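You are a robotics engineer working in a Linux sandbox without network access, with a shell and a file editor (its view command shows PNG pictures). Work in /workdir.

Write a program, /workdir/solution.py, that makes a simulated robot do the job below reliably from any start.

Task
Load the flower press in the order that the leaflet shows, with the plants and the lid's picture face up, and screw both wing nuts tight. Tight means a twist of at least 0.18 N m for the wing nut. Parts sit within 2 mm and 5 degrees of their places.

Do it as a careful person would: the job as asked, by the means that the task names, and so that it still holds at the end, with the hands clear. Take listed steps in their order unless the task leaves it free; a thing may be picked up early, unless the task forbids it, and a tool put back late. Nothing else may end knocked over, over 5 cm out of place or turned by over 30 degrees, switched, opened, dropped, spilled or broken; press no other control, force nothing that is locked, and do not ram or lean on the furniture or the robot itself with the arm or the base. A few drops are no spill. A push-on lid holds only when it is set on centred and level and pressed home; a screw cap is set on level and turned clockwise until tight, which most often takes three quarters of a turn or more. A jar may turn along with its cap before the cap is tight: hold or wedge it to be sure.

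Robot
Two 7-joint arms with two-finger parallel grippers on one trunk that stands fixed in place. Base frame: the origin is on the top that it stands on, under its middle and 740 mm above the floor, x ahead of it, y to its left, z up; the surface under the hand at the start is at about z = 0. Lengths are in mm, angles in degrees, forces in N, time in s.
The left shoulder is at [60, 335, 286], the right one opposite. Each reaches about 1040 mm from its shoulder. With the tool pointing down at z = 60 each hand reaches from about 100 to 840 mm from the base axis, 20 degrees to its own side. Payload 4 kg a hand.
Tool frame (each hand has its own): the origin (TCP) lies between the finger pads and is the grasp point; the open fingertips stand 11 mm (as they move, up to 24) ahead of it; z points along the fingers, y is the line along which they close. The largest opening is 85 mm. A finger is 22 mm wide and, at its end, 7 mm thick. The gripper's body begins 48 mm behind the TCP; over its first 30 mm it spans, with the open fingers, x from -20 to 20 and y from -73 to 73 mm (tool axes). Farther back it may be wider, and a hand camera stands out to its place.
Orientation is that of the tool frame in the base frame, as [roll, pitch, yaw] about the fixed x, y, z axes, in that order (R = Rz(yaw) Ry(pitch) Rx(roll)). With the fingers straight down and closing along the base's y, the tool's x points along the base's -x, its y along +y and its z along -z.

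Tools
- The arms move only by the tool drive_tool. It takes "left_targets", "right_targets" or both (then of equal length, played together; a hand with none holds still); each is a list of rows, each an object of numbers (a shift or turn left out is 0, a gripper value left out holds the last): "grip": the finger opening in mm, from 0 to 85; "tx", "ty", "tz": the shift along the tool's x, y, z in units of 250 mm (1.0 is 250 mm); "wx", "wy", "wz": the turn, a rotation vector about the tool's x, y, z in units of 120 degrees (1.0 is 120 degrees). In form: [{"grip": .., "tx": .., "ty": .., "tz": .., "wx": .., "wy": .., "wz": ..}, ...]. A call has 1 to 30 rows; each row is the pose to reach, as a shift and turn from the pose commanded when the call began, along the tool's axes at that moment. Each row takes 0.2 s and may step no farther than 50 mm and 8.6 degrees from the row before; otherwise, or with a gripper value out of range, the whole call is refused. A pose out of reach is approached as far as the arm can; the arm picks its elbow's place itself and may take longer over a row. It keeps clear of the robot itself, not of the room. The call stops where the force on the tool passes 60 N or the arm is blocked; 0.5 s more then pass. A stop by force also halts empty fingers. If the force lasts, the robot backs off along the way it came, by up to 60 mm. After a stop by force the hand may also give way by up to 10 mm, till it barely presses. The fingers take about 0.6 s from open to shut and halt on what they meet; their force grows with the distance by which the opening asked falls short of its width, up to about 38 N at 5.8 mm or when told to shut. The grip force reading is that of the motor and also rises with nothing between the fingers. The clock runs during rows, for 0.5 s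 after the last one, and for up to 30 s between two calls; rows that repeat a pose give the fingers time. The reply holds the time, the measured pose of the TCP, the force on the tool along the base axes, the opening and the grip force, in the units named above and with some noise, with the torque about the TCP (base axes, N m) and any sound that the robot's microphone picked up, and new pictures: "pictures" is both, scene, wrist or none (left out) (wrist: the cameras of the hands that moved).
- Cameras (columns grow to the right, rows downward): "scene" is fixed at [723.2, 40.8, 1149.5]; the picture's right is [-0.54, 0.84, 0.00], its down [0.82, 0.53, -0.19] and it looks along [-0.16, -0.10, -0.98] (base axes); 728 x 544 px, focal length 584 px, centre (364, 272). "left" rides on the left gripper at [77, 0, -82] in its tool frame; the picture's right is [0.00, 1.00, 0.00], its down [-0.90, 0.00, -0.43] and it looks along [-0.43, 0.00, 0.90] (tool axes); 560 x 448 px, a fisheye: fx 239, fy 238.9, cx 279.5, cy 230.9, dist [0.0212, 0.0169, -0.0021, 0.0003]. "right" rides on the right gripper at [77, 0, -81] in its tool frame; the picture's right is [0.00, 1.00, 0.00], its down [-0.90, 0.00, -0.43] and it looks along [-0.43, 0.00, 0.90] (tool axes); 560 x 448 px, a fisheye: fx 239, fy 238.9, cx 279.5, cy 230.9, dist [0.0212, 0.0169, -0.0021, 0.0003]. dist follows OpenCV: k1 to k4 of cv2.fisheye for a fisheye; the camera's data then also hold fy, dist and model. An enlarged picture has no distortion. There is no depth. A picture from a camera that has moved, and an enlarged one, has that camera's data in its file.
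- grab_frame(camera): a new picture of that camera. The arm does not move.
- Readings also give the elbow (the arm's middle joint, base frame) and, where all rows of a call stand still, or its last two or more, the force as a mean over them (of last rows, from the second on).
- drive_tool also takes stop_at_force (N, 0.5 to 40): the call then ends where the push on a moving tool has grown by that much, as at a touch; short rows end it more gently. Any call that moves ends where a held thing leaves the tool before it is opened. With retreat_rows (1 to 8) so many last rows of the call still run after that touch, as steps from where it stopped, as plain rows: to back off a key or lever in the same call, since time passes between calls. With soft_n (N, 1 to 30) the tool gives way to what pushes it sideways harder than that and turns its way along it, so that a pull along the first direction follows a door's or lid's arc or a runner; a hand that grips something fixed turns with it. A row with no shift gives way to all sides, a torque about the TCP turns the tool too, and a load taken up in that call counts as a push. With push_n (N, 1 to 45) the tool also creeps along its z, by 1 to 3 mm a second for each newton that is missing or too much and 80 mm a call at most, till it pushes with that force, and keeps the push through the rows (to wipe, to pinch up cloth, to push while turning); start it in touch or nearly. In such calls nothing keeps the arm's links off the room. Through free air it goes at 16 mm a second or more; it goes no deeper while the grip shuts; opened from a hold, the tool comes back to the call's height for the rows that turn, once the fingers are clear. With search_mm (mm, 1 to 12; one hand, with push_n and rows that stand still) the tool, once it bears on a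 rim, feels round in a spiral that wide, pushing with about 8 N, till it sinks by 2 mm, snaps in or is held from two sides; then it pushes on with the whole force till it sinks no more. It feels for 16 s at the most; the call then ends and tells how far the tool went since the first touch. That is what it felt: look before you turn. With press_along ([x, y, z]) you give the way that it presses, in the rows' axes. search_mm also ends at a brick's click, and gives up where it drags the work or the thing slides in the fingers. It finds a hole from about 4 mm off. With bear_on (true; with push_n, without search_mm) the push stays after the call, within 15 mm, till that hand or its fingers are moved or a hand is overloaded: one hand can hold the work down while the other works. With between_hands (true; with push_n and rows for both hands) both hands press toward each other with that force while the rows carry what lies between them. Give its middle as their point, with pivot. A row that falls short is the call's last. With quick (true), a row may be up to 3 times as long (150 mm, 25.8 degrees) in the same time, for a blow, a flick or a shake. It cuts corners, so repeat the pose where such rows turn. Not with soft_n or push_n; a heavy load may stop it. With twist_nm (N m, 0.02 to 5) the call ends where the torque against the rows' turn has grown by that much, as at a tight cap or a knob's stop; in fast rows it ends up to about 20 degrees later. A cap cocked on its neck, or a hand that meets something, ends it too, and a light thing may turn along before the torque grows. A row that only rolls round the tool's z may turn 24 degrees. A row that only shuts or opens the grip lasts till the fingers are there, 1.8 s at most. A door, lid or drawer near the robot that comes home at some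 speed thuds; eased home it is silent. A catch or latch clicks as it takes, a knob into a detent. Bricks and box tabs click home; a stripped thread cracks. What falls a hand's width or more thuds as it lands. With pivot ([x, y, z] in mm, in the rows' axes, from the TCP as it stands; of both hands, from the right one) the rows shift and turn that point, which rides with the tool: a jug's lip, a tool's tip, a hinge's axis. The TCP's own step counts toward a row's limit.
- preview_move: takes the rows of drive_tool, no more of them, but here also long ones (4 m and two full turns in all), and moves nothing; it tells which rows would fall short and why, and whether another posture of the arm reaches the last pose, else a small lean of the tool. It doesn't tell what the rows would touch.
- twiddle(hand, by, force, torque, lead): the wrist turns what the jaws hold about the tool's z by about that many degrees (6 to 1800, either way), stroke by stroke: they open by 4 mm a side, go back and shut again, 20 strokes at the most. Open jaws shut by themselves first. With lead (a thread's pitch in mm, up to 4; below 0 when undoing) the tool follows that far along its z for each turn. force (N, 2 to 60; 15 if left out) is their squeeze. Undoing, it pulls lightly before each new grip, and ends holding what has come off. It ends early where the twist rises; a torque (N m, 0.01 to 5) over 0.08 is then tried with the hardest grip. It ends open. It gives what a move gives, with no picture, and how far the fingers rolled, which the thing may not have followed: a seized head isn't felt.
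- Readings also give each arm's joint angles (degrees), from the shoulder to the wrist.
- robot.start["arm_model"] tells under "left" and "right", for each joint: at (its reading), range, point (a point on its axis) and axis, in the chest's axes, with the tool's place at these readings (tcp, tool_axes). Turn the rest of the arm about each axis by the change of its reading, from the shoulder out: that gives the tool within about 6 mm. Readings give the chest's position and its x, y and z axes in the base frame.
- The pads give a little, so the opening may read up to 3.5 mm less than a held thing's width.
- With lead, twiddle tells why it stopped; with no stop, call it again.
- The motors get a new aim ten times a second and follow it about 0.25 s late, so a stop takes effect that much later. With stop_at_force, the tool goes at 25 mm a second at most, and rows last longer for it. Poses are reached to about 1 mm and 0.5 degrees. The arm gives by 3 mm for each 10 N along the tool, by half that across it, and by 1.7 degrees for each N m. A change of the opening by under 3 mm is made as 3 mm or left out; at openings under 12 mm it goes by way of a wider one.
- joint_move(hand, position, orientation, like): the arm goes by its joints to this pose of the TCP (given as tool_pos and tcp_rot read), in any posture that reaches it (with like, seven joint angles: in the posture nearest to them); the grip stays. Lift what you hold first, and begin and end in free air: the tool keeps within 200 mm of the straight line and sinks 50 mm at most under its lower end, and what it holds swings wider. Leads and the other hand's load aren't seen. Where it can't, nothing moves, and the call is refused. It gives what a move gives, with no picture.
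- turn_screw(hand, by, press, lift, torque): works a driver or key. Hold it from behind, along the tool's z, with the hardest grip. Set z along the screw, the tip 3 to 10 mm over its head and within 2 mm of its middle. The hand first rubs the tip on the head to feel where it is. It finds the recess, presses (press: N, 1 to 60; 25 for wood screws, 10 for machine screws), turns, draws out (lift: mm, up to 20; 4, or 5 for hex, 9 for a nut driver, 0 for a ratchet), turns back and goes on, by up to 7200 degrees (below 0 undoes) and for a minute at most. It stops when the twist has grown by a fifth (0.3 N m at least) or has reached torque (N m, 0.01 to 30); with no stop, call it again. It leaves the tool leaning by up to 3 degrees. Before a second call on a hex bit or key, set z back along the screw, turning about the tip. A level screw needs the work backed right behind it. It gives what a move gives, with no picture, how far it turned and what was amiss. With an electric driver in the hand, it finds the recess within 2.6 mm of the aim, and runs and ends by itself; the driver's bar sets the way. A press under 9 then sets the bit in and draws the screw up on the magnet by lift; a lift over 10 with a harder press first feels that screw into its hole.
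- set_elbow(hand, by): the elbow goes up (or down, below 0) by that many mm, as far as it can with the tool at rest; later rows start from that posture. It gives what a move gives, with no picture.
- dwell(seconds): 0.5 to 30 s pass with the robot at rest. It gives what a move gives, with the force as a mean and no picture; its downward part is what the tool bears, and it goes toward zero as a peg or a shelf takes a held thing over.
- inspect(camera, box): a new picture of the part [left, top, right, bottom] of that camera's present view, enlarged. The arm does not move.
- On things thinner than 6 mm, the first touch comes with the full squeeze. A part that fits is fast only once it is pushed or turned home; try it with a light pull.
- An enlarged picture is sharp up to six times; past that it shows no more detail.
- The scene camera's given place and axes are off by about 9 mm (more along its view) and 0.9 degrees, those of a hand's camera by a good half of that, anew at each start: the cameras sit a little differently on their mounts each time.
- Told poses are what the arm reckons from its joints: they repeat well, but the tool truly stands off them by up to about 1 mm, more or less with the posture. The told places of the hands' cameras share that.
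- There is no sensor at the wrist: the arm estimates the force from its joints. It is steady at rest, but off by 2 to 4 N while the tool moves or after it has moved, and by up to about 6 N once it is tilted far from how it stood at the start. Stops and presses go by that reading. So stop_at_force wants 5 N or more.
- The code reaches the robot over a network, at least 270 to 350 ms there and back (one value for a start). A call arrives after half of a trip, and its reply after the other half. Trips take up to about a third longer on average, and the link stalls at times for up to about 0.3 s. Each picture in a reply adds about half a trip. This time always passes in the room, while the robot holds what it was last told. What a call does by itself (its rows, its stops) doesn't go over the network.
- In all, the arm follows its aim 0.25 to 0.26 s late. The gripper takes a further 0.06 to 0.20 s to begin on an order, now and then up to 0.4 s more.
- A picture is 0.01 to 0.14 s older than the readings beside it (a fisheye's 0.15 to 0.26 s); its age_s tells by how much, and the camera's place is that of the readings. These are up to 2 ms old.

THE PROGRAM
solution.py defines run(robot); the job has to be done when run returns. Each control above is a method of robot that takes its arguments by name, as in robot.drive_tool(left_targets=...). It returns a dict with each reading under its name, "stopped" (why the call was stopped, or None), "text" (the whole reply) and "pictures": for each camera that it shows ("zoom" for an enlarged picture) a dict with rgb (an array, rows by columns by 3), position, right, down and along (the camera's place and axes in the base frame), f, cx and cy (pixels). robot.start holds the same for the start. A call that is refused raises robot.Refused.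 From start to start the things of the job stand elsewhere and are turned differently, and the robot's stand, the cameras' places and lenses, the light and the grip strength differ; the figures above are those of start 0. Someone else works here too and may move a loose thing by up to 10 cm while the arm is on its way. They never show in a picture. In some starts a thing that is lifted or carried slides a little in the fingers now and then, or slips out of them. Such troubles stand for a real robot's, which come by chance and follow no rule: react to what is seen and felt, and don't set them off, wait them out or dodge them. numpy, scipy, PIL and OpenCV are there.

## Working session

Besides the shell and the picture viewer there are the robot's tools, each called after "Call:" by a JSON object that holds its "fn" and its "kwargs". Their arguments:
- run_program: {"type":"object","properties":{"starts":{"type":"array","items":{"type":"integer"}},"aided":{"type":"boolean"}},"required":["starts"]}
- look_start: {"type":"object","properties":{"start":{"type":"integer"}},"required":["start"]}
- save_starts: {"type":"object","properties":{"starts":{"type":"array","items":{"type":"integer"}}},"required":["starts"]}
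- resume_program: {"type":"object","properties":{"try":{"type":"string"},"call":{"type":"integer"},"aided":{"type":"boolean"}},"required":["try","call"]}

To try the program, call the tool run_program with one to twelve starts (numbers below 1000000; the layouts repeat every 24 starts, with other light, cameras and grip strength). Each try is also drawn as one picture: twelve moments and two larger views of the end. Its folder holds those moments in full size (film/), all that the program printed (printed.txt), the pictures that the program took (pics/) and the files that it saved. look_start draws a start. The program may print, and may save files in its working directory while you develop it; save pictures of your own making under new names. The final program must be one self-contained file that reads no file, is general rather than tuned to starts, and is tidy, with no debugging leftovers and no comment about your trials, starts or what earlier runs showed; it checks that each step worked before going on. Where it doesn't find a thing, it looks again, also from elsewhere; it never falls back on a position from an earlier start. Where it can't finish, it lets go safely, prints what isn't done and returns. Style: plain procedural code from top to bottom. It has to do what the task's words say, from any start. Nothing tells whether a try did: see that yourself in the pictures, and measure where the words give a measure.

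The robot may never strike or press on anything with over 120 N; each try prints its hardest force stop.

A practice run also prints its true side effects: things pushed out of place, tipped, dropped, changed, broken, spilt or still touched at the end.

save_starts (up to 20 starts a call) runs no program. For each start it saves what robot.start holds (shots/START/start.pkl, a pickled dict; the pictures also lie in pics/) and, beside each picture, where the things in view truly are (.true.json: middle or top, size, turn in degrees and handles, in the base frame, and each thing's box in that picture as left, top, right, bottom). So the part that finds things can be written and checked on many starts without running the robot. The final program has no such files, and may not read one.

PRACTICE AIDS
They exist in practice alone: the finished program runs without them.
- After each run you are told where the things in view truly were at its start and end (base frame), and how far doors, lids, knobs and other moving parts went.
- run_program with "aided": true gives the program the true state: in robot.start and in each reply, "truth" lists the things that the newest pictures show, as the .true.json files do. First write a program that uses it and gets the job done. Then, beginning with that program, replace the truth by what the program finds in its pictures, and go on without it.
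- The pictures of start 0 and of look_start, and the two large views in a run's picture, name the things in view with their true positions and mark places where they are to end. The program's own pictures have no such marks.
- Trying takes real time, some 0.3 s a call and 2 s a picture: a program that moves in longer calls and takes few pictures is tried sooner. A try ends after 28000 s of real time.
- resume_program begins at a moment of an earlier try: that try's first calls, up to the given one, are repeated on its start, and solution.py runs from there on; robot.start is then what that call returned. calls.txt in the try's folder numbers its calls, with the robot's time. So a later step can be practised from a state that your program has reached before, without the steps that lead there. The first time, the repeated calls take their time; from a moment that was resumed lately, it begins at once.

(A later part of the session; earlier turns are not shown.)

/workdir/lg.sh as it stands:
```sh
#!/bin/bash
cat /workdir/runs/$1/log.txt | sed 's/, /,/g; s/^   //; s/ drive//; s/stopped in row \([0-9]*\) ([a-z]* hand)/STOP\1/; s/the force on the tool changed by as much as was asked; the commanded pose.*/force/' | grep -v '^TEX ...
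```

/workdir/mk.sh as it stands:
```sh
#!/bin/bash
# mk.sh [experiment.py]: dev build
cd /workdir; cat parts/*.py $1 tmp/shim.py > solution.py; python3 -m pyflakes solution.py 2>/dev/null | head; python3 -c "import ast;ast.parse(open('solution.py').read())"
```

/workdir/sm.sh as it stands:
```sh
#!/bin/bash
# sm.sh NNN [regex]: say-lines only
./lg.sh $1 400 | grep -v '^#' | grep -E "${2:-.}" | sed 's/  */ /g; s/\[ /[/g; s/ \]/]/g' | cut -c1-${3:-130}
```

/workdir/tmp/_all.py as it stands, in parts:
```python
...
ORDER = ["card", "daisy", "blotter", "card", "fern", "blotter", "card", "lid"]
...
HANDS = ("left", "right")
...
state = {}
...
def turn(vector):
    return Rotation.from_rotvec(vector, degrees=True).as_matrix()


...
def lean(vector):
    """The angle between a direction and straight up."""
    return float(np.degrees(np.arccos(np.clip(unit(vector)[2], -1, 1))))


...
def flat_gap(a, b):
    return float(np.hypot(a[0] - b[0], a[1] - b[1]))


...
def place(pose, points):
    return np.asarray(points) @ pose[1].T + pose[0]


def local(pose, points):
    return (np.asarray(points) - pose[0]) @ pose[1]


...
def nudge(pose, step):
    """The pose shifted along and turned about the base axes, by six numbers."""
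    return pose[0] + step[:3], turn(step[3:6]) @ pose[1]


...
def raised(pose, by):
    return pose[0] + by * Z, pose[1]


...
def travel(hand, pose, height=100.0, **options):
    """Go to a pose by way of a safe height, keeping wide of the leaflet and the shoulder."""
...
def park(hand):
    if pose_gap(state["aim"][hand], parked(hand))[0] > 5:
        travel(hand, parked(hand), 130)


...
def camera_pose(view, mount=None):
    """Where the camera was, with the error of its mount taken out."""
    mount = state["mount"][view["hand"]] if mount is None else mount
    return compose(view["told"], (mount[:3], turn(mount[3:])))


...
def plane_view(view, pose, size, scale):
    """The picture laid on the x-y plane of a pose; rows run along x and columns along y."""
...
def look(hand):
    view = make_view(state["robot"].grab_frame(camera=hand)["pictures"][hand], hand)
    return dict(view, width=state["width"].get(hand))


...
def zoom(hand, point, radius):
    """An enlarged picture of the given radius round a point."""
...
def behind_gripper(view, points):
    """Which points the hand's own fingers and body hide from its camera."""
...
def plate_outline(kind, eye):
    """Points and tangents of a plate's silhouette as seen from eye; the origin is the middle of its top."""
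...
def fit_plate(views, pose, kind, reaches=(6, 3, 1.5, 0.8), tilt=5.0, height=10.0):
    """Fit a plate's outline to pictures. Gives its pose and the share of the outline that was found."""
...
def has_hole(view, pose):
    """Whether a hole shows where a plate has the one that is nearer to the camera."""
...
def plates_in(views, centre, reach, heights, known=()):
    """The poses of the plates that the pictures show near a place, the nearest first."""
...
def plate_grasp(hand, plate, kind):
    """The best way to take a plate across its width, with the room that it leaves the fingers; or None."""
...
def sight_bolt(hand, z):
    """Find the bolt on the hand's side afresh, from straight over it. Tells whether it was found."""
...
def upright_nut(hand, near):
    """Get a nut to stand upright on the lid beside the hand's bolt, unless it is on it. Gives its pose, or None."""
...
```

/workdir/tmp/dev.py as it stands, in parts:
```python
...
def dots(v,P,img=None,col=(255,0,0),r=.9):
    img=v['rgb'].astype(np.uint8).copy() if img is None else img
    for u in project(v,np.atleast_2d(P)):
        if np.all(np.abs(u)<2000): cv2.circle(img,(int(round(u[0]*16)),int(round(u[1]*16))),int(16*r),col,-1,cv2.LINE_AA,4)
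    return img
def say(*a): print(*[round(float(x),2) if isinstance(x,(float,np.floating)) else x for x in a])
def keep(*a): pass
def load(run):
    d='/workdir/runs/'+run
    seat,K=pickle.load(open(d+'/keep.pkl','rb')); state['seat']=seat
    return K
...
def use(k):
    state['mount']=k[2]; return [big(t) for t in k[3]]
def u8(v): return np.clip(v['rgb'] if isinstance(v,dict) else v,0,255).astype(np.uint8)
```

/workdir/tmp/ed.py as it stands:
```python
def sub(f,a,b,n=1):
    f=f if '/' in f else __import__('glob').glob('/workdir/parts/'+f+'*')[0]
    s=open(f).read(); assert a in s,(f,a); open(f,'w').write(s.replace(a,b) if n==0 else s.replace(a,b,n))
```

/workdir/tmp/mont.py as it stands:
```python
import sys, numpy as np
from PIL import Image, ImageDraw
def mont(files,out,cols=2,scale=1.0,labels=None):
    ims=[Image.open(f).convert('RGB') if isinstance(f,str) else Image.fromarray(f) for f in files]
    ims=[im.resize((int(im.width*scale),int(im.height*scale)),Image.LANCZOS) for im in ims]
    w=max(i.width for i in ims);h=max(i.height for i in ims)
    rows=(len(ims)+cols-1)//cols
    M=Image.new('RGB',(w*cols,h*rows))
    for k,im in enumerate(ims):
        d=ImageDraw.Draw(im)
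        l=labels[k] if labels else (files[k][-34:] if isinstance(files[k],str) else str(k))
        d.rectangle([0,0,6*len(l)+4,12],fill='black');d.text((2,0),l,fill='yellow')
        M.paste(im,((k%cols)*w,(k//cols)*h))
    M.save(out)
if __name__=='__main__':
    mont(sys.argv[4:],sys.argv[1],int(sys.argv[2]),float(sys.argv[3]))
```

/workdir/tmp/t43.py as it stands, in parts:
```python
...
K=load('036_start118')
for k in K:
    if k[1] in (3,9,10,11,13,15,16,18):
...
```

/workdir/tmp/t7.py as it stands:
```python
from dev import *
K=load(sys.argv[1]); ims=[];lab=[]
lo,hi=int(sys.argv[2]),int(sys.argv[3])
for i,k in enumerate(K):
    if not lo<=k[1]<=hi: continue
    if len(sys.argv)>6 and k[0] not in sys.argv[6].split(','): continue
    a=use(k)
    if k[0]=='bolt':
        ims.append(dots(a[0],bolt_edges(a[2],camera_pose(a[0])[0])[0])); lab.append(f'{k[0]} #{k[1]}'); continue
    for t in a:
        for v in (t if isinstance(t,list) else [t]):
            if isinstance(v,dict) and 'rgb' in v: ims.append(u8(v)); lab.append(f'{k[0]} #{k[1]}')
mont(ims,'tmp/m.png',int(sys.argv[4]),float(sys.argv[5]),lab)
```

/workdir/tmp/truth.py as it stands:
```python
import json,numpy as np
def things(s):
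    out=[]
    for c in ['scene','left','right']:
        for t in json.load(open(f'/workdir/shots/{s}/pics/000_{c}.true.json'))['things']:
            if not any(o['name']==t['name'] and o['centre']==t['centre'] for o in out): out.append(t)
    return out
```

View /workdir/tmp/m.png

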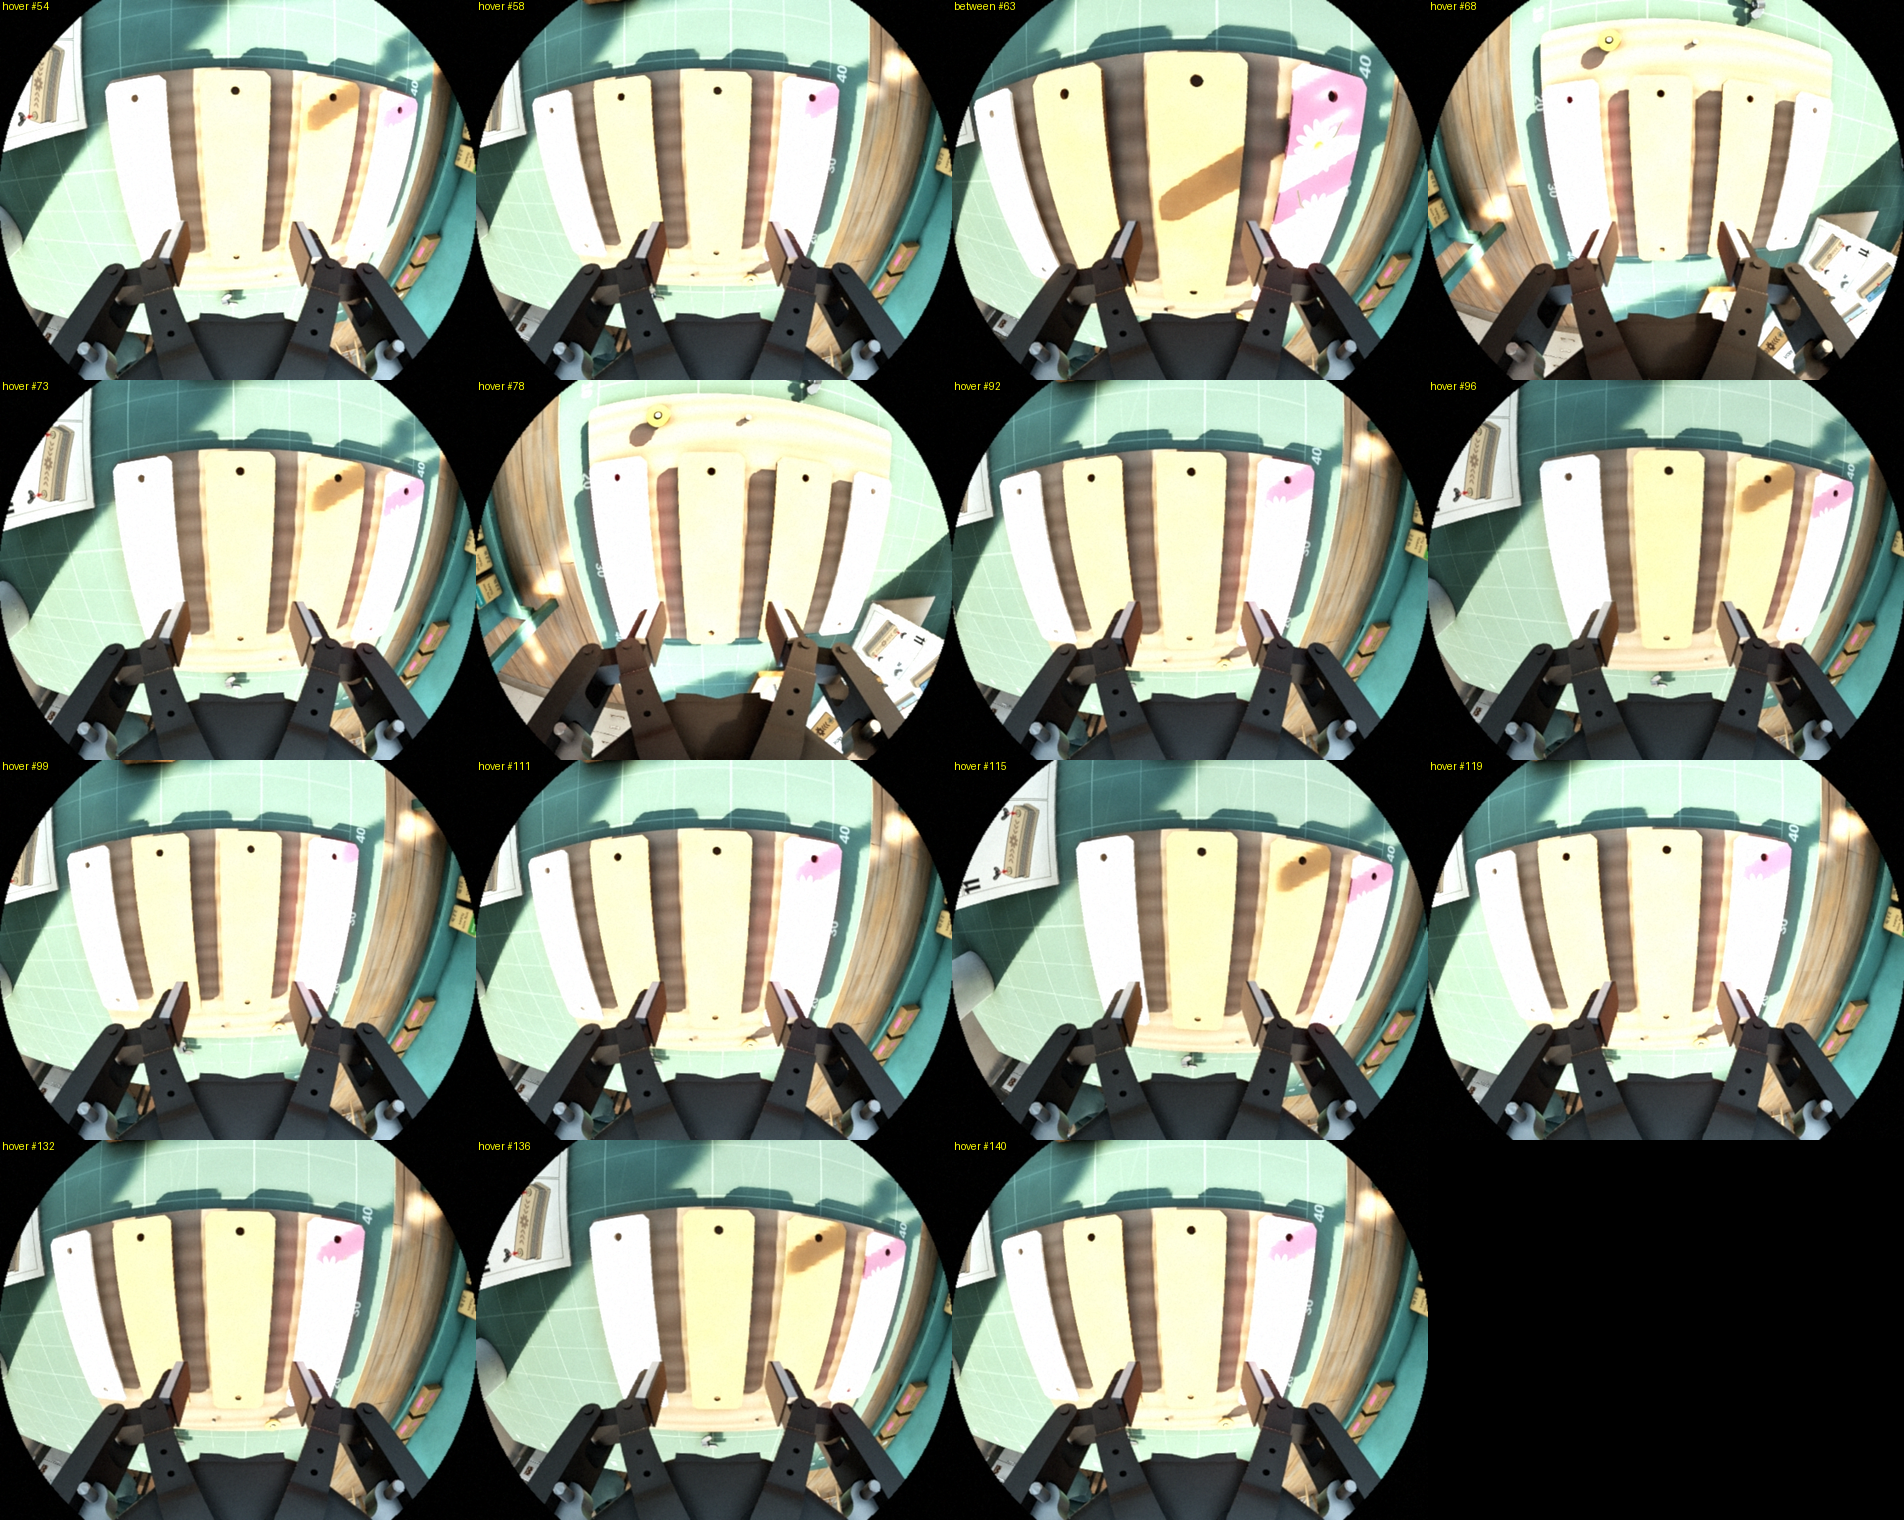

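```bash
cd /workdir/tmp; cat > t48.py <<'E'
from dev import *
state['press']=(np.array([459.89, 22.25, 14.0]), turn(81.31 * Z)); state['plates']=[]; state['stack']=[]
K=load('040_start118')
for k in K:
    if not 53<k[1]<205: continue
    if k[0]=='hover':
        view,pose=use(k)
        a=fit_plate([view],pose,'card',(8,5,3,1.5)); b=fit_plate([view],pose,'card',(3,1.5)); c=fit_plate([view],pose,'card',(1.5,1))
        say(k[1],pose[0].round(),'| wide',a[0][0].round(),a[1],has_hole(view,a[0]),'| 3',b[0][0].round(),b[1],'| 1.5',c[0][0].round(),c[1])
    if k[0]=='kind' and K[K.index(k)-1][0] in('hover',):
        v,p,w=use(k); rgb,seen,_=plane_view(v,p,(70,42),2.); say('     kind',p[0].round(),w,np.median(rgb[seen],axis=0))
E
sed -i 's/K\[K.index(k)-1\]\[0\] in(.hover.,)/last=="hover"/; s/^for k in K:/last=None\nfor k in K:/' t48.py; echo "    last=k[0]" >> t48.py; python3 t48.py
```

```text
54 [ 463. -262.   23.] | wide [ 462. -265.   31.] 0.37 True | 3 [ 463. -263.   22.] 0.88 | 1.5 [ 463. -263.   22.] 0.9
     kind [ 382. -263.   25.] blotter [254.58 254.59 254.58]
58 [ 544. -263.   25.] | wide [ 544. -264.   36.] 0.79 True | 3 [ 544. -263.   25.] 0.0 | 1.5 [ 544. -264.   34.] 0.64
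     kind [ 544. -264.   36.] card [254.59 254.61 213.53]
68 [ 544. -264.   36.] | wide [ 544. -261.   28.] 0.46 True | 3 [ 544. -267.   34.] 0.38 | 1.5 [ 544. -261.   34.] 0.47
     kind [ 626. -263.   23.] daisy [254.54 236.22 246.  ]
73 [ 462. -263.   22.] | wide [ 461. -265.   37.] 0.43 True | 3 [ 463. -263.   22.] 0.87 | 1.5 [ 463. -263.   22.] 0.87
     kind [ 381. -263.   23.] blotter [254.57 254.58 254.56]
78 [ 543. -263.   26.] | wide [ 543. -263.   26.] 0.0 True | 3 [ 543. -263.   26.] 0.0 | 1.5 [ 545. -266.   26.] 0.1
     kind [ 462. -263.   23.] card [254.56 252.03 185.95]
92 [ 545. -262.   23.] | wide [ 545. -262.   23.] 0.0 True | 3 [ 544. -265.   27.] 0.62 | 1.5 [ 545. -263.   21.] 0.85
     kind [ 627. -262.   21.] daisy [254.56 231.62 241.31]
96 [ 462. -262.   22.] | wide [ 461. -265.   37.] 0.45 True | 3 [ 463. -263.   22.] 0.93 | 1.5 [ 463. -263.   22.] 0.93
     kind [ 531. -266.   41.] card [254.45 254.45 192.72]
99 [ 531. -266.   41.] | wide [ 528. -271.   76.] 0.34 False | 3 [ 530. -268.   54.] 0.23 | 1.5 [ 531. -268.   49.] 0.1
     kind [ 541. -265.   38.] card [254.57 254.58 201.66]
111 [ 545. -263.   23.] | wide [ 544. -264.   27.] 0.1 True | 3 [ 544. -264.   27.] 0.15 | 1.5 [ 545. -262.   21.] 0.75
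     kind [ 627. -262.   21.] daisy [254.56 242.94 252.79]
115 [ 460. -261.   16.] | wide [ 462. -265.   35.] 0.46 True | 3 [ 458. -262.   16.] 0.24 | 1.5 [ 462. -262.   16.] 0.3
     kind [ 381. -262.   21.] blotter [254.6  254.6  254.59]
119 [ 545. -263.   22.] | wide [ 545. -263.   22.] 0.0 True | 3 [ 545. -263.   21.] 0.69 | 1.5 [ 545. -263.   21.] 0.67
     kind [ 626. -262.   23.] daisy [254.56 237.82 247.74]
132 [ 545. -262.   23.] | wide [ 544. -264.   26.] 0.17 True | 3 [ 544. -264.   27.] 0.7 | 1.5 [ 545. -263.   22.] 0.88
     kind [ 626. -262.   23.] daisy [254.54 242.84 252.72]
136 [ 461. -262.   20.] | wide [ 461. -265.   36.] 0.46 True | 3 [ 463. -263.   22.] 0.91 | 1.5 [ 463. -263.   22.] 0.91
     kind [ 381. -263.   22.] blotter [254.59 254.59 254.59]
140 [ 545. -262.   23.] | wide [ 544. -264.   26.] 0.19 True | 3 [ 544. -265.   27.] 0.54 | 1.5 [ 545. -263.   22.] 0.62
     kind [ 627. -262.   21.] daisy [254.56 248.04 254.41]
154 [ 545. -262.   23.] | wide [ 544. -264.   27.] 0.1 True | 3 [ 544. -265.   28.] 0.57 | 1.5 [ 545. -263.   22.] 0.73
     kind [ 626. -262.   23.] daisy [254.54 245.41 254.02]
158 [ 458. -259.    8.] | wide [ 457. -257.    6.] 0.25 True | 3 [ 457. -257.    7.] 0.25 | 1.5 [ 457. -257.    5.] 0.24
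     kind [ 380. -262.   21.] blotter [254.56 254.57 254.56]
169 [ 545. -262.   23.] | wide [ 545. -262.   23.] 0.0 True | 3 [ 545. -262.   23.] 0.0 | 1.5 [ 545. -263.   21.] 0.75
     kind [ 625. -263.   25.] daisy [254.53 228.61 238.09]
173 [ 462. -262.   20.] | wide [ 461. -265.   36.] 0.45 True | 3 [ 464. -262.   19.] 0.6 | 1.5 [ 463. -263.   21.] 0.87
     kind [ 382. -263.   24.] blotter [254.58 254.57 254.56]
177 [ 544. -263.   24.] | wide [ 544. -263.   24.] 0.0 True | 3 [ 544. -263.   24.] 0.0 | 1.5 [ 545. -263.   22.] 0.57
     kind [ 626. -262.   23.] daisy [254.58 252.68 254.54]
190 [ 545. -262.   23.] | wide [ 544. -264.   27.] 0.09 True | 3 [ 544. -264.   27.] 0.63 | 1.5 [ 545. -263.   22.] 0.81
     kind [ 627. -262.   22.] daisy [254.55 248.93 254.47]
194 [ 461. -262.   20.] | wide [ 461. -265.   36.] 0.46 True | 3 [ 463. -263.   22.] 0.86 | 1.5 [ 463. -263.   24.] 0.43
     kind [ 382. -263.   23.] blotter [254.58 254.59 254.59]
199 [ 543. -263.   26.] | wide [ 543. -263.   26.] 0.0 True | 3 [ 545. -263.   26.] 0.1 | 1.5 [ 543. -261.   34.] 0.49
     kind [ 461. -263.   21.] card [254.56 254.57 194.19]
```

```bash
cd /workdir; cat > tmp/e13.py <<'E'
def do_job(todo):
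    state["mount"] = {'left': np.array([-3.48,-1.48,-3.81,-0.48,0.31,-0.4]), 'right': np.array([-1.32,2.86,-5.85,0.23,0.11,-0.14])}
    state["press"] = (np.array([459.89, 22.25, 14.0]), turn(81.31 * Z))
    hand = "right"
    park("left")
    for x in (546, 464, 382, 628):
        pose = (np.array([x, -263, 22.0]), turn(90 * Z))
        grasp = plate_grasp(hand, pose, "card")[0]
        for rise in (60, 1):
            travel(hand, raised(grasp, rise), grasp[0][2] + 60, grip=66)
            keep("a", [look(hand), zoom(hand, pose[0], 105), zoom(hand, place(pose, 75 * X), 38), zoom(hand, place(pose, -75 * X), 38)], pose)
E
./mk.sh tmp/e13.py
```

```text
(no output)
```

Call:
{"fn": "run_program", "kwargs": {"starts": [118]}}

```text
start 118: the program ran to its end; ended at 40 s after 42 calls; force stops 0; side effects: none; picture: runs/041_start118/film.png
truly, at the start (base frame, mm): flower press base middle [461.0, 22.0, 30.0], turned 81.0 degrees; corrugated card middle [464.0, -263.0, 20.0], turned 90.0 degrees; daisy sheet middle [628.0, -263.0, 20.0], turned 90.0 degrees; blotter middle [382.0, -263.0, 20.0], turned 90.0 degrees; corrugated card middle [628.0, 263.0, 20.0], turned 90.0 degrees; fern sheet middle [464.0, 263.0, 20.0], turned 90.0 degrees; blotter middle [546.0, 263.0, 20.0], turned 90.0 degrees; corrugated card middle [546.0, -263.0, 20.0], turned 90.0 degrees; press lid middle [404.0, 273.0, 22.0], turned 90.0 degrees; brass washer middle [590.0, -396.0, 20.0], turned 90.0 degrees; brass washer middle [590.0, 396.0, 20.0], turned 90.0 degrees; wing nut middle [453.0, -450.0, 7.0], turned 110.0 degrees; wing nut middle [433.0, 426.0, 7.0], turned 20.0 degrees; fern sheet board middle [505.0, 290.0, 11.0], turned 90.0 degrees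; flower press leaflet middle [224.0, 12.0, 133.0], turned 89.0 degrees; daisy sheet board middle [505.0, -290.0, 11.0], turned 90.0 degrees
truly, at the end (base frame, mm): flower press base middle [461.0, 22.0, 30.0], turned 81.0 degrees; corrugated card middle [464.0, -263.0, 20.0], turned 90.0 degrees; daisy sheet middle [628.0, -263.0, 20.0], turned 90.0 degrees; blotter middle [382.0, -263.0, 20.0], turned 90.0 degrees; corrugated card middle [628.0, 263.0, 20.0], turned 90.0 degrees; fern sheet middle [464.0, 263.0, 20.0], turned 90.0 degrees; blotter middle [546.0, 263.0, 20.0], turned 90.0 degrees; corrugated card middle [546.0, -263.0, 20.0], turned 90.0 degrees; press lid middle [404.0, 273.0, 22.0], turned 90.0 degrees; brass washer middle [590.0, -396.0, 20.0], turned 90.0 degrees; brass washer middle [590.0, 396.0, 20.0], turned 90.0 degrees; wing nut middle [453.0, -450.0, 7.0], turned 110.0 degrees; wing nut middle [433.0, 426.0, 7.0], turned 20.0 degrees; fern sheet board middle [505.0, 290.0, 11.0], turned 90.0 degrees; daisy sheet board middle [505.0, -290.0, 11.0], turned 90.0 degrees
Not done: card, daisy, blotter, card, fern, blotter, card, lid, left washer, right washer, left nut, right nut, last check of the nuts.
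```

```bash
cd /workdir; python3 tmp/t7.py 041_start118 0 24 4 0.7 a; cd tmp; cat > t49.py <<'E'
from dev import *
rng=np.random.default_rng(0)
for k in load('041_start118'):
    views,pose=use(k)
    pose=(pose[0]+[-.8,0.3,0],pose[1])
    out=[]
    for vs in (views[:1],views[1:2]):
        for reaches in ((8,5,3,1.5),(3,1.5),(1.5,1.5,1)):
            ok=0;S=[]
            for t in range(6):
                g=nudge(pose,rng.normal(size=6)*[1,1,1.5,1,.3,.2])
                p,s=fit_plate(vs,g,'card',reaches); S.append(s)
                ok+= s>.7 and flat_gap(p[0],pose[0])<1.5 and abs(p[0][2]-21.7)<1.8
            out.append(f'{ok}/{np.median(S):.2f}')
    print(k[1],pose[0][0],out)
E
python3 t49.py
```

```text
6 545.2 ['0/0.07', '0/0.50', '0/0.57', '0/0.12', '3/1.00', '2/0.97']
11 545.2 ['0/0.92', '0/0.92', '0/0.95', '0/0.94', '0/0.93', '0/0.87']
16 463.2 ['0/0.44', '4/0.89', '5/0.90', '0/0.56', '6/1.00', '1/0.88']
21 463.2 ['0/0.91', '2/0.91', '5/0.90', '0/0.85', '1/0.84', '6/0.86']
26 381.2 ['0/1.00', '0/1.00', '0/0.81', '0/1.00', '0/1.00', '0/0.55']
31 381.2 ['5/0.98', '6/0.98', '6/0.98', '6/1.00', '6/1.00', '4/1.00']
36 627.2 ['0/0.00', '0/0.76', '0/0.75', '0/1.00', '0/1.00', '0/1.00']
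41 627.2 ['0/0.85', '0/0.85', '0/0.75', '0/0.85', '1/0.84', '1/0.77']
```

View /workdir/tmp/m.png

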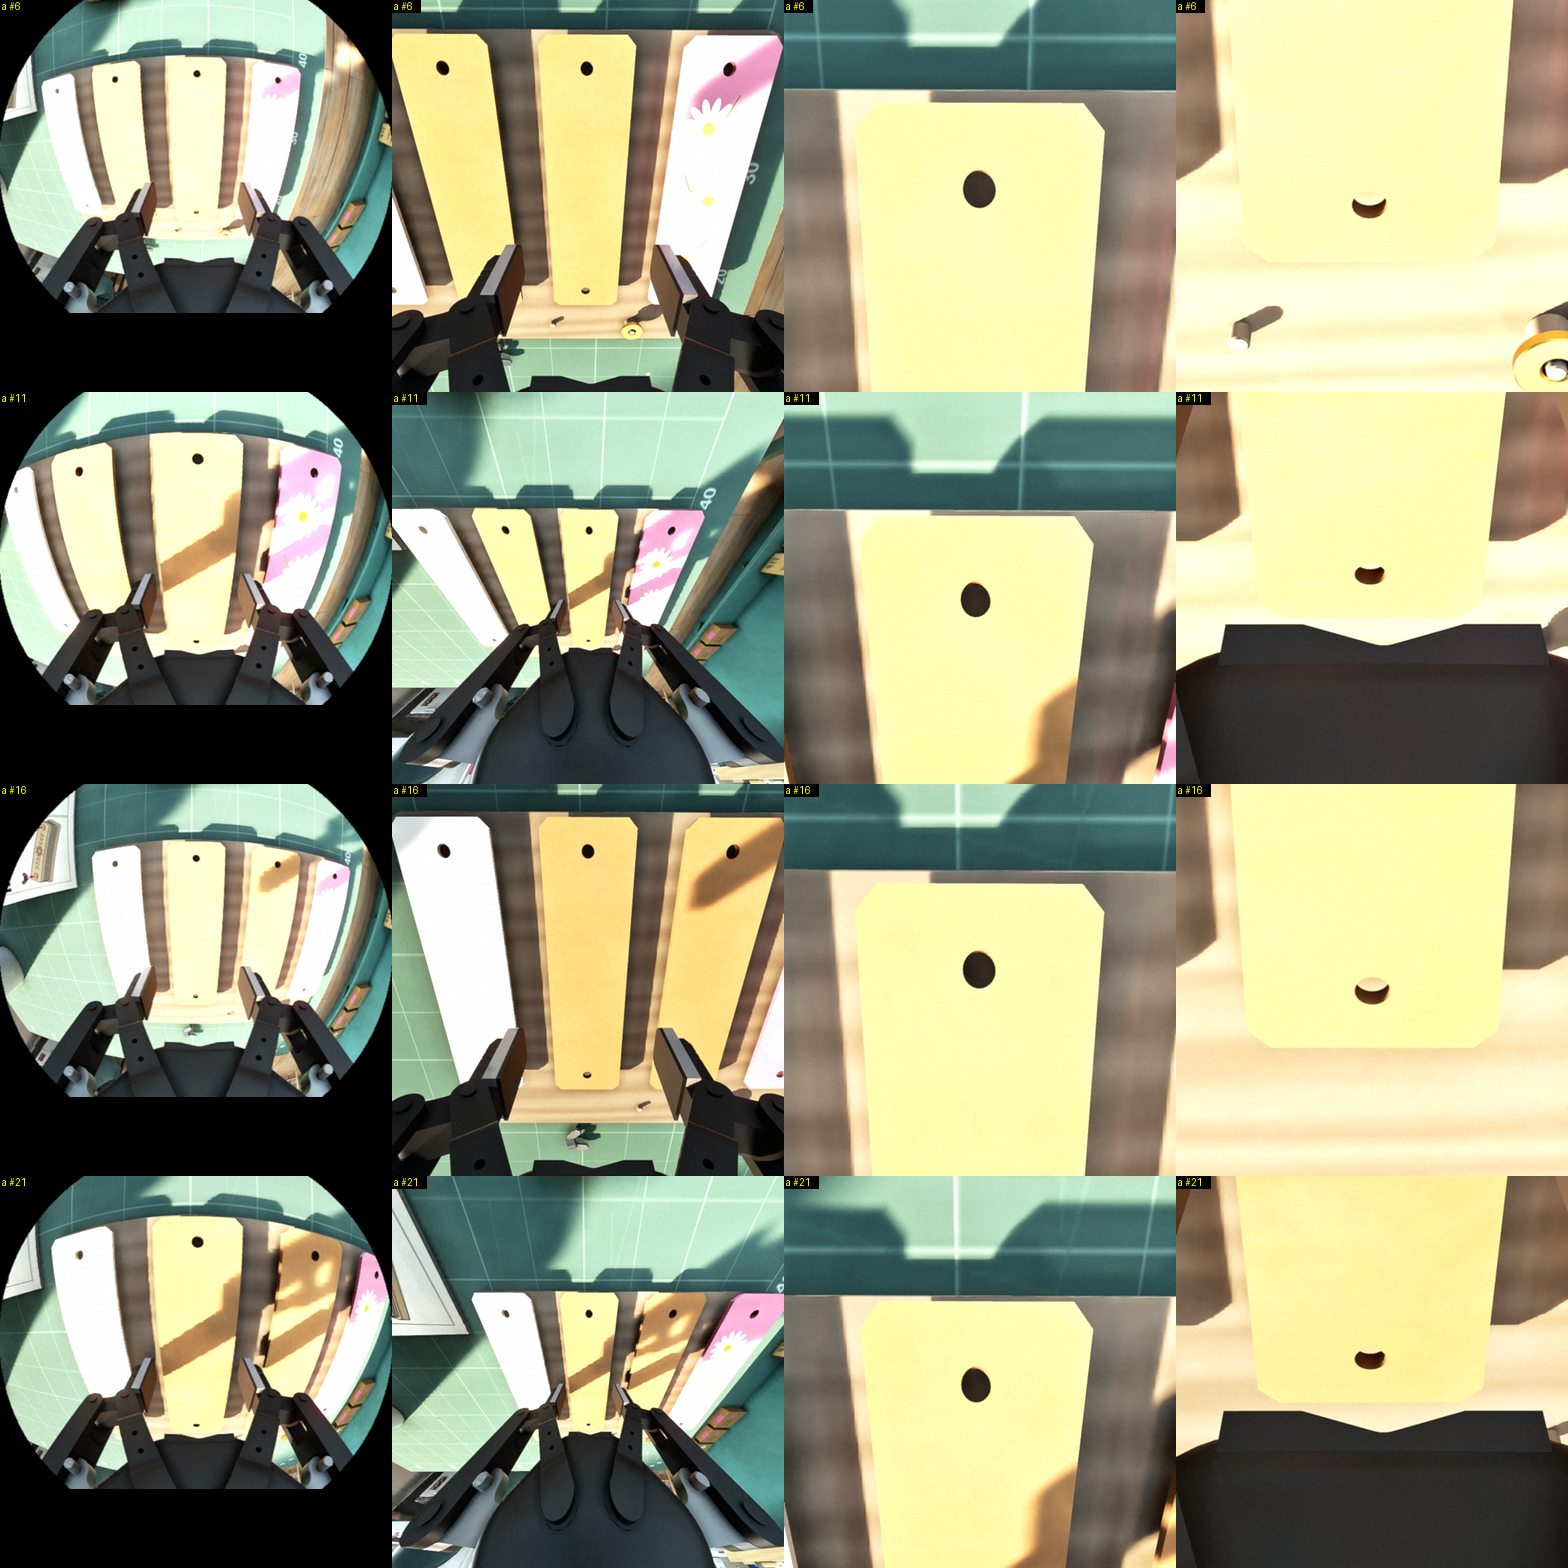

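```bash
cd /workdir/tmp; cat > t50.py <<'E'
from dev import *
for run in sorted(os.listdir('/workdir/runs')):
    if run[:3] not in ('032','034','040'): continue
    f=[]
    for k in load(run):
        if k[0]=='hover':
            v,p=use(k); rgb,seen,pts=plane_view(v,p,(240,240),.25); seen&=~behind_gripper(v,pts)
            f.append(np.mean(rgb[seen].max(axis=1)>250))
    print(run,np.percentile(f,[0,50,100]),end='; ')
E
python3 t50.py
```

```text
032_start100 [0.   0.   0.03]; 032_start101 [0.   0.   0.21]; 032_start102 [0.   0.08 0.21]; 032_start103 [0.   0.04 0.36]; 032_start104 [0.   0.   0.17]; 032_start105 [0.   0.15 0.21]; 032_start106 [0.   0.   0.42]; 032_start107 [0.   0.04 0.31]; 032_start108 [0.   0.   0.16]; 032_start109 [0.   0.21 0.4 ]; 032_start110 [0.   0.2  0.65]; 032_start18 [0.   0.   0.05]; 034_start101 [0.   0.   0.13]; 034_start110 [0.   0.26 0.59]; 034_start111 [0.   0.   0.45]; 034_start112 [0.  0.  0.2]; 034_start113 [0. 0. 0.]; 034_start114 [0. 0. 0.]; 034_start115 [0.   0.16 0.24]; 034_start116 [0.   0.   0.21]; 034_start117 [0.   0.17 0.3 ]; 034_start118 [0.   0.01 0.43]; 034_start119 [0.   0.   0.32]; 034_start120 [0.   0.16 0.29]; 040_start110 [0.   0.53 0.73]; 040_start118 [0.   0.62 0.72]; 040_start120 [0.   0.15 0.25]; 040_start121 [0.   0.13 0.3 ]; 040_start122 [0.   0.06 0.42]; 040_start123 [0.   0.16 0.33]; 040_start212 [0.   0.   0.21]; 040_start218 [0.   0.09 0.59]; 040_start237 [0.   0.06 0.32]; 040_start258 [0. 0. 0.]; 040_start272 [0.   0.   0.13]; 040_start279 [0.   0.18 0.51]; 
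```

```bash
cd /workdir/tmp; python3 - <<'E'
from ed import sub
sub('45','''def tool_pose(view):''','''def look_at(hand, point, radius):
    """The wide picture or, where strong light washes that out, an enlarged one, which is exposed for the place."""
    view = look(hand)
    rgb, seen, _ = plane_view(view, (point, np.eye(3)), (2 * radius, 2 * radius), 0.25)
    return zoom(hand, point, radius) if np.sum(rgb[seen].max(axis=1) > 250) > 0.4 * seen.sum() else view


def tool_pose(view):''')
sub('70','''        view = look(hand)
        keep("hover"''','''        view = look_at(hand, pose[0], 110)
        keep("hover"''')
sub('50','''            pose, support = fit_plate(views, guess, "card", (8, 5, 3, 1.5))
            holed = flat_gap(pose[0], state["press"][0]) < 100 or any(has_hole(view, pose) for view in views)
            lying = lean(pose[1][:, 2]) < 32 and -8 < pose[0][2] < 75
''','''            # The edge of a shadow can draw the wider search away.
            fits = [fit_plate(views, guess, "card", reaches) for reaches in ((8, 5, 3, 1.5), (3, 1.5))]
            pose, support = fits[int(fits[1][1] > fits[0][1] + 0.03)]
            by_press = flat_gap(pose[0], state["press"][0]) < 100
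            holed = by_press or any(has_hole(view, pose) for view in views)
            lying = lean(pose[1][:, 2]) < 32 and -8 < pose[0][2] < (75 if by_press else 45)
''')
E
cat > t51.py <<'E'
from dev import *
import dev, types
old=types.ModuleType('old'); exec(''.join(open(f).read() for f in sorted(glob.glob('/workdir/tmp/parts_037/*.py'))),old.__dict__); old.state=state
n=0
for run in sys.argv[1:]:
    L=[l for l in open(f'/workdir/runs/{run}/log.txt') if '] cal right' in l][-1]
    p=np.array(L.split('[')[3].split(']')[0].split(),float); yaw=float(L.split(']')[3].split()[0])
    state['press']=(p,turn(yaw*Z)); state['plates']=[]; state['stack']=[]
    for k in load(run):
        if k[0]=='survey':
            views=use(k)[0]; e=(camera_pose(views[0])[0]+camera_pose(views[1])[0])/2
            args=(views,np.array([e[0]+77,e[1],0]),260,(20,5))
        elif k[0]=='hover':
            v,pose=use(k); args=([v],pose[0],130,{round(pose[0][2] / 7) * 7, 21, 7}, [pose])
        else: continue
        n+=1
        a=old.plates_in(*args); b=plates_in(*args)
        f=lambda x:x[0].round().astype(int).tolist()+[round(lean(x[1][:,2]))]
        da=[f(x) for x in a if all(np.linalg.norm(x[0]-y[0])>2 for y in b)]
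        db=[f(x) for x in b if all(np.linalg.norm(x[0]-y[0])>2 for y in a)]
        if da or db: print(run,k[0],k[1],'lost',da,'new',db,flush=True)
print(n)
E
(timeout 560 python3 t51.py 040_start{110,120,121,122,123,212} > a.txt &  timeout 560 python3 t51.py 040_start{218,237,258,272,279} 032_start104 > b.txt; wait); cat a.txt b.txt
```

```text
040_start110 hover 97 lost [[504, -221, 41, 14]] new [[494, -218, 18, 0]]
040_start120 survey 195 lost [] new [[284, 300, 21, 5]]
040_start120 survey 289 lost [] new [[284, 300, 20, 5]]
040_start122 survey 98 lost [] new [[497, 1, 19, 2]]
040_start123 survey 176 lost [[477, 34, 10, 2]] new [[472, 44, 26, 2]]
83
040_start237 survey 282 lost [] new [[323, 197, 12, 1]]
040_start258 survey 319 lost [] new [[483, -50, 29, 5]]
040_start279 hover 54 lost [] new [[467, -249, 22, 1]]
032_start104 survey 304 lost [[467, -7, 22, 2]] new [[464, -4, 33, 2]]
83
```

```bash
cd /workdir/tmp; python3 - <<'E'
from dev import *
state['press']=(np.array([480,-34,14.]),turn(85*Z)); state['plates']=[]; state['stack']=[]
for k in load('040_start237'):
    if k[0]=='survey' and k[1]==282:
        views=use(k)[0]; e=(camera_pose(views[0])[0]+camera_pose(views[1])[0])/2
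        P=plates_in(views,np.array([e[0]+77,e[1],0]),260,(20,5)); ims=[]
        for v in views:
            im=u8(v)
            for p in P:
                im=dots(v,place(p,plate_outline('card',local(p,camera_pose(v)[0]))[0]),im,r=.6); say(p[0],fit_plate(views,p,'card',(1.5,))[1],has_hole(v,p))
            ims.append(im)
        mont(ims,'m.png',2,1.5,['',''])
E
```

```text
[322.5  196.72  11.67] 0.73 True
[230.78 240.14  16.7 ] 0.91 True
[322.5  196.72  11.67] 0.73 True
[230.78 240.14  16.7 ] 0.91 True
```

View /workdir/tmp/m.png

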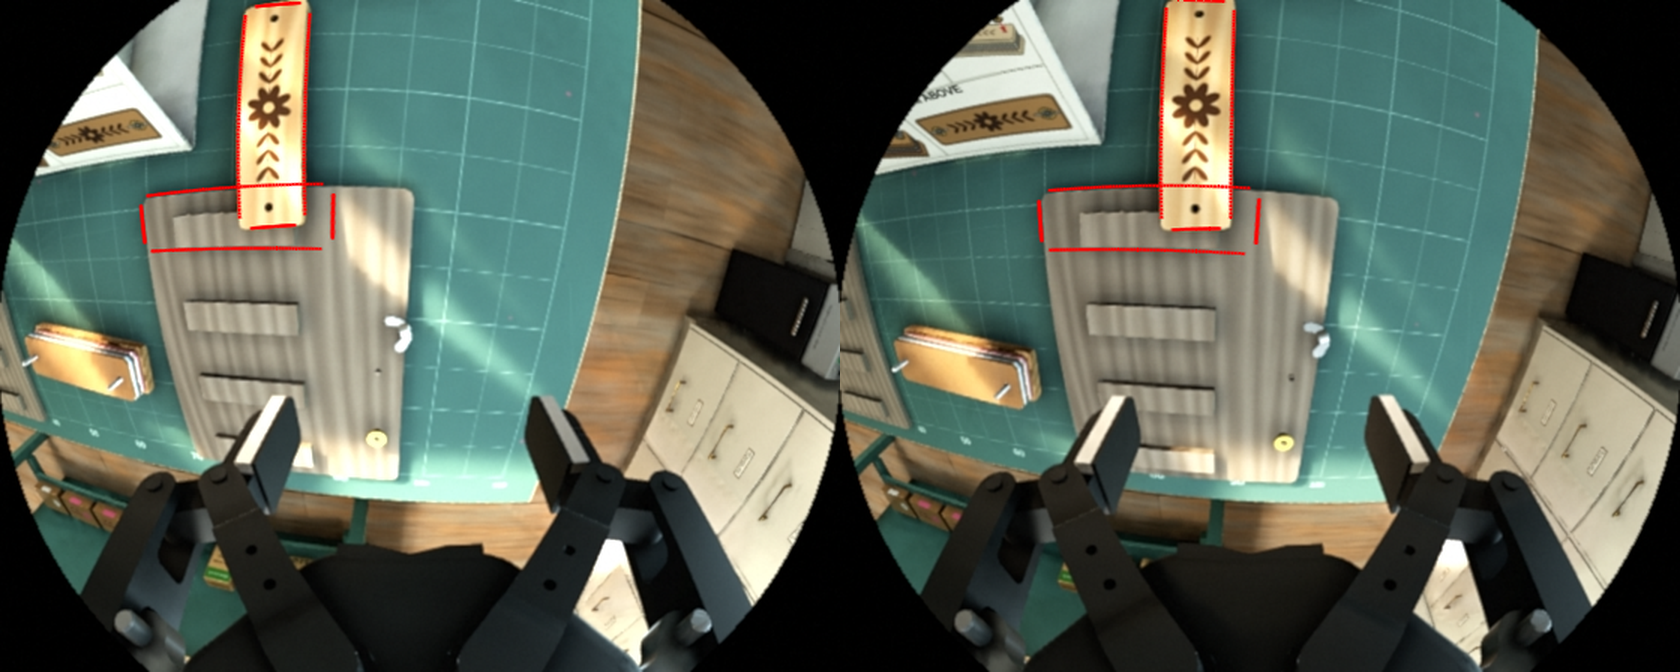

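```bash
cd /workdir/tmp; python3 - <<'E'
from ed import sub
sub('50','fits[int(fits[1][1] > fits[0][1] + 0.03)]','fits[int(fits[1][1] > max(fits[0][1] + 0.03, 0.82))]')
from dev import *
K=load('034_start110')
for k in K:
    if k[0]=='part' and k[1]==595: print(k[2])
E
cd ..; ./sm.sh 034_start110 'DONE|stand|stood|part nut|pinch|wings|MISSED|bolt \[' 110 | awk -F'[][ ]' '$2>520 && $2<610'; grep -E '^   #58[3-9] ' runs/034_start110/log.txt | cut -c1-120;  ./sm.sh 034_start110 'press\?' 110 | head -5
```

```text
{'left': array([-0.8 , -3.5 , -9.03, -0.25,  0.21,  0.55]), 'right': array([-2.3 , -4.46,  6.42, -0.38,  0.03,  0.11])}
[553 919s] on bolt [1.46 0.42 -6.98] -2.15 0.0 0.57
[555 924s] DONE nut left
[569 948s] part nut [607.59 -384.89 5.83] 113.77 -0.4 0.66
[569 948s] pinch (np.float64(31.208042348353615),) 0.0 90.0 [-1.7 -1.02 21.14]
[582 979s] bolt [1.79 -0.73 -0.] 0.67
[582 979s] stand 113.91 [473.08 48.6 74.55] 11.29
[585 987s] stood [-0.28 0.1 -0.65]
[595 999s] part nut [474.65 43.25 62.44] 152.77 26.94 0.31
[603 1021s] part nut [474. 34.34 61.05] 157.26 21.9 0.39
   #583 drive r [472.8, 48.6, 79.9] [179.7, -0.1, 89.9] F[-1.5, -0.1, 0.8] M[-0.01, -0.23, -0.06] w12.4/42.4 J[39, 47, -
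   #584 drive r [472.8, 48.7, 73.9] [179.8, -0.1, 89.9] F[-1.2, -0.7, 3.0] M[-0.05, -0.21, 0.07] w12.4/42.9 J[39, 47, -6
   #585 drive r [472.8, 48.7, 73.9] [179.8, -0.1, 89.9] F[-1.1, -0.8, 2.8] M[-0.06, -0.19, 0.06] w12.4/42.3 J[39, 47, -6
   #586 drive r [472.8, 48.7, 73.8] [179.8, -0.1, 89.9] F[-1.1, -0.7, 2.2] M[-0.06, -0.21, 0.05] w23.9/0.1 J[39, 47, -6,
   #587 drive r [472.5, 48.7, 124.2] [179.8, -0.1, 89.9] F[-0.6, 0.0, -1.4] M[0.11, -0.14, -0.03] w23.9/0.0 J[39, 44, -7
   #588 drive r [474.9, -25.9, 105.5] [180.0, -0.2, 89.9] F[-1.1, 0.3, -0.3] M[-0.01, -0.11, 0.02] w85.2/0.0 J[31, 40, -
[476 724s] press? [452.91 90.66 49.81] 0.98 0.15
[836 1644s] press? [452.08 90.78 48.96] 0.89 0.22
[898 1787s] press? [452.62 91.28 48.97] 0.89 0.22
[952 1910s] press? [453.62 91.21 48.59] 0.91 0.2
[1018 2055s] press? [454.53 91.32 48.84] 0.82 0.29
```

```bash
cd /workdir; cat > tmp/e14.py <<'E'
_begin = begin
def begin(robot):
    class R:
        def __getattr__(s, n): return getattr(robot, n)
    r = R(); r.start = dict(robot.start, pictures={h: robot.grab_frame(camera=h)["pictures"][h] for h in HANDS})
    _begin(r)
def do_job(todo):
    state["mount"] = {'left': np.array([-0.8 , -3.5 , -9.03, -0.25,  0.21,  0.55]), 'right': np.array([-2.3 , -4.46,  6.42, -0.38,  0.03,  0.11])}
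    state["press"] = (np.array([453.5, 90.5, 14.0]), turn(120.5 * Z)); state["stack"] = list(ORDER); state["fitted"] = {"washer": [1, -1], "nut": [1]}
    sight_bolt("right", 108)
    pose = upright_nut("right", np.array([474, 43, 60.]))
    say("RESULT", pose)
E
./mk.sh tmp/e14.py
```

```text
(no output)
```

Call:
{"fn": "resume_program", "kwargs": {"try": "034_start110", "call": 587}}

```text
start 110: the program ran to its end; ended at 1140 s after 68 calls; force stops 0; side effects: none; picture: runs/042_start110/film.png
truly, at the start (base frame, mm): flower press base middle [453.0, 89.0, 30.0], turned 121.0 degrees; corrugated card middle [414.0, -220.0, 20.0], turned 91.0 degrees; daisy sheet middle [578.0, -217.0, 20.0], turned 91.0 degrees; blotter middle [332.0, -221.0, 20.0], turned 91.0 degrees; corrugated card middle [584.0, 325.0, 20.0], turned 91.0 degrees; fern sheet middle [420.0, 322.0, 20.0], turned 91.0 degrees; blotter middle [502.0, 323.0, 20.0], turned 91.0 degrees; corrugated card middle [496.0, -218.0, 20.0], turned 91.0 degrees; press lid middle [255.0, 333.0, 17.0], turned -15.0 degrees; brass washer middle [542.0, -351.0, 20.0], turned 91.0 degrees; brass washer middle [543.0, 457.0, 20.0], turned 91.0 degrees; wing nut middle [606.0, -385.0, 6.0], turned -31.0 degrees; wing nut middle [500.0, 449.0, 15.0], turned 13.0 degrees; fern sheet board middle [460.0, 349.0, 11.0], turned 91.0 degrees; daisy sheet board middle [455.0, -246.0, 11.0], turned 91.0 degrees; flower press leaflet middle [168.0, 45.0, 133.0], turned 90.0 degrees
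truly, at the end (base frame, mm): flower press base middle [454.0, 90.0, 30.0], turned 121.0 degrees; corrugated card middle [455.0, 91.0, 16.0], turned 121.0 degrees; daisy sheet middle [455.0, 90.0, 19.0], turned 121.0 degrees; blotter middle [455.0, 90.0, 22.0], turned 121.0 degrees; corrugated card middle [453.0, 91.0, 36.0], turned 121.0 degrees; fern sheet middle [454.0, 90.0, 29.0], turned 121.0 degrees; blotter middle [454.0, 91.0, 32.0], turned 121.0 degrees; corrugated card middle [454.0, 91.0, 26.0], turned 121.0 degrees; press lid middle [453.0, 90.0, 44.0], turned -59.0 degrees; brass washer middle [496.0, 20.0, 51.0], turned 90.0 degrees; brass washer middle [411.0, 161.0, 51.0], turned 95.0 degrees; wing nut middle [496.0, 54.0, 59.0], turned 16.0 degrees; wing nut middle [412.0, 160.0, 62.0], turned 178.0 degrees; fern sheet board middle [460.0, 349.0, 11.0], turned 91.0 degrees; daisy sheet board middle [455.0, -246.0, 11.0], turned 91.0 degrees
Not done: card, daisy, blotter, card, fern, blotter, card, lid, left washer, right washer, left nut, right nut, last check of the nuts.
```

```bash
cd /workdir; ./sm.sh 042_start110 . 130;  python3 tmp/t7.py 042_start110 0 100 6 0.55 part,check
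```

```text
[4 994s] bolt [2.23 0.63 -0.] 0.65
[7 998s] try nut [611. 3. 12.] 0.25
[8 998s] try nut [612. 192. 12.] 0.31
[9 998s] try nut [612. 97. 12.] 0.29
[10 998s] try nut [410. -97. 12.] 0.34
[11 998s] try nut [504. -93. 12.] 0.29
[12 998s] try nut [476.18 40.82 55.] 0.57
[20 1025s] part nut [473.66 37.71 59.85] 179.49 -0.51 0.6
[20 1025s] pinch (np.float64(12.810846614460472),) 0.0 70.0 [-0.09 0.02 27.44]
[23 1039s] check nut [-0.06 0.03 -0.02] 0.56
[25 1044s] reached [-0.21 -0.1 5.89]
[29 1049s] bolt [-0. -0.08 0.] 0.66
[29 1049s] stand 152.0 [473.64 60.36 78.28] 23.22
[32 1057s] stood [0.26 -0.16 -1.58]
[42 1070s] part nut [471.33 58.52 55.93] 89.41 14.81 0.62
[42 1070s] wings (33.3,) 0.0 -53.69 [0. 0. 17.9]
[46 1088s] check nut [-0.37 -0.54 0.04] 0.66
[48 1092s] reached [0.13 -0.78 1.8]
[53 1101s] bolt [0.26 -0.08 0.] 0.66
[54 1101s] firm 0.59
[54 1101s] inhand nut [-15.97 1.56 16.32] [0.06 1.5 0.09] [0.29 0.18 -2.35] 0.59
[54 1101s] stand 3.78 [496.81 37.89 67.55] 0.42
[57 1110s] stood [-0.01 0.31 1.05]
[67 1124s] part nut [496.72 54.44 58.82] 0.47 -0.2 0.64
[67 1124s] RESULT (array([496.71, 54.37, 49.82]),array([[0.96,-0.28, 0.],
 [0.28, 0.96, 0.01],
 [-0. ,-0.01, 1.]]))
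[68 1140s] END ['card','daisy','blotter','card','fern','blotter','card','lid','left washer','right washer','left nut','right nut',
```

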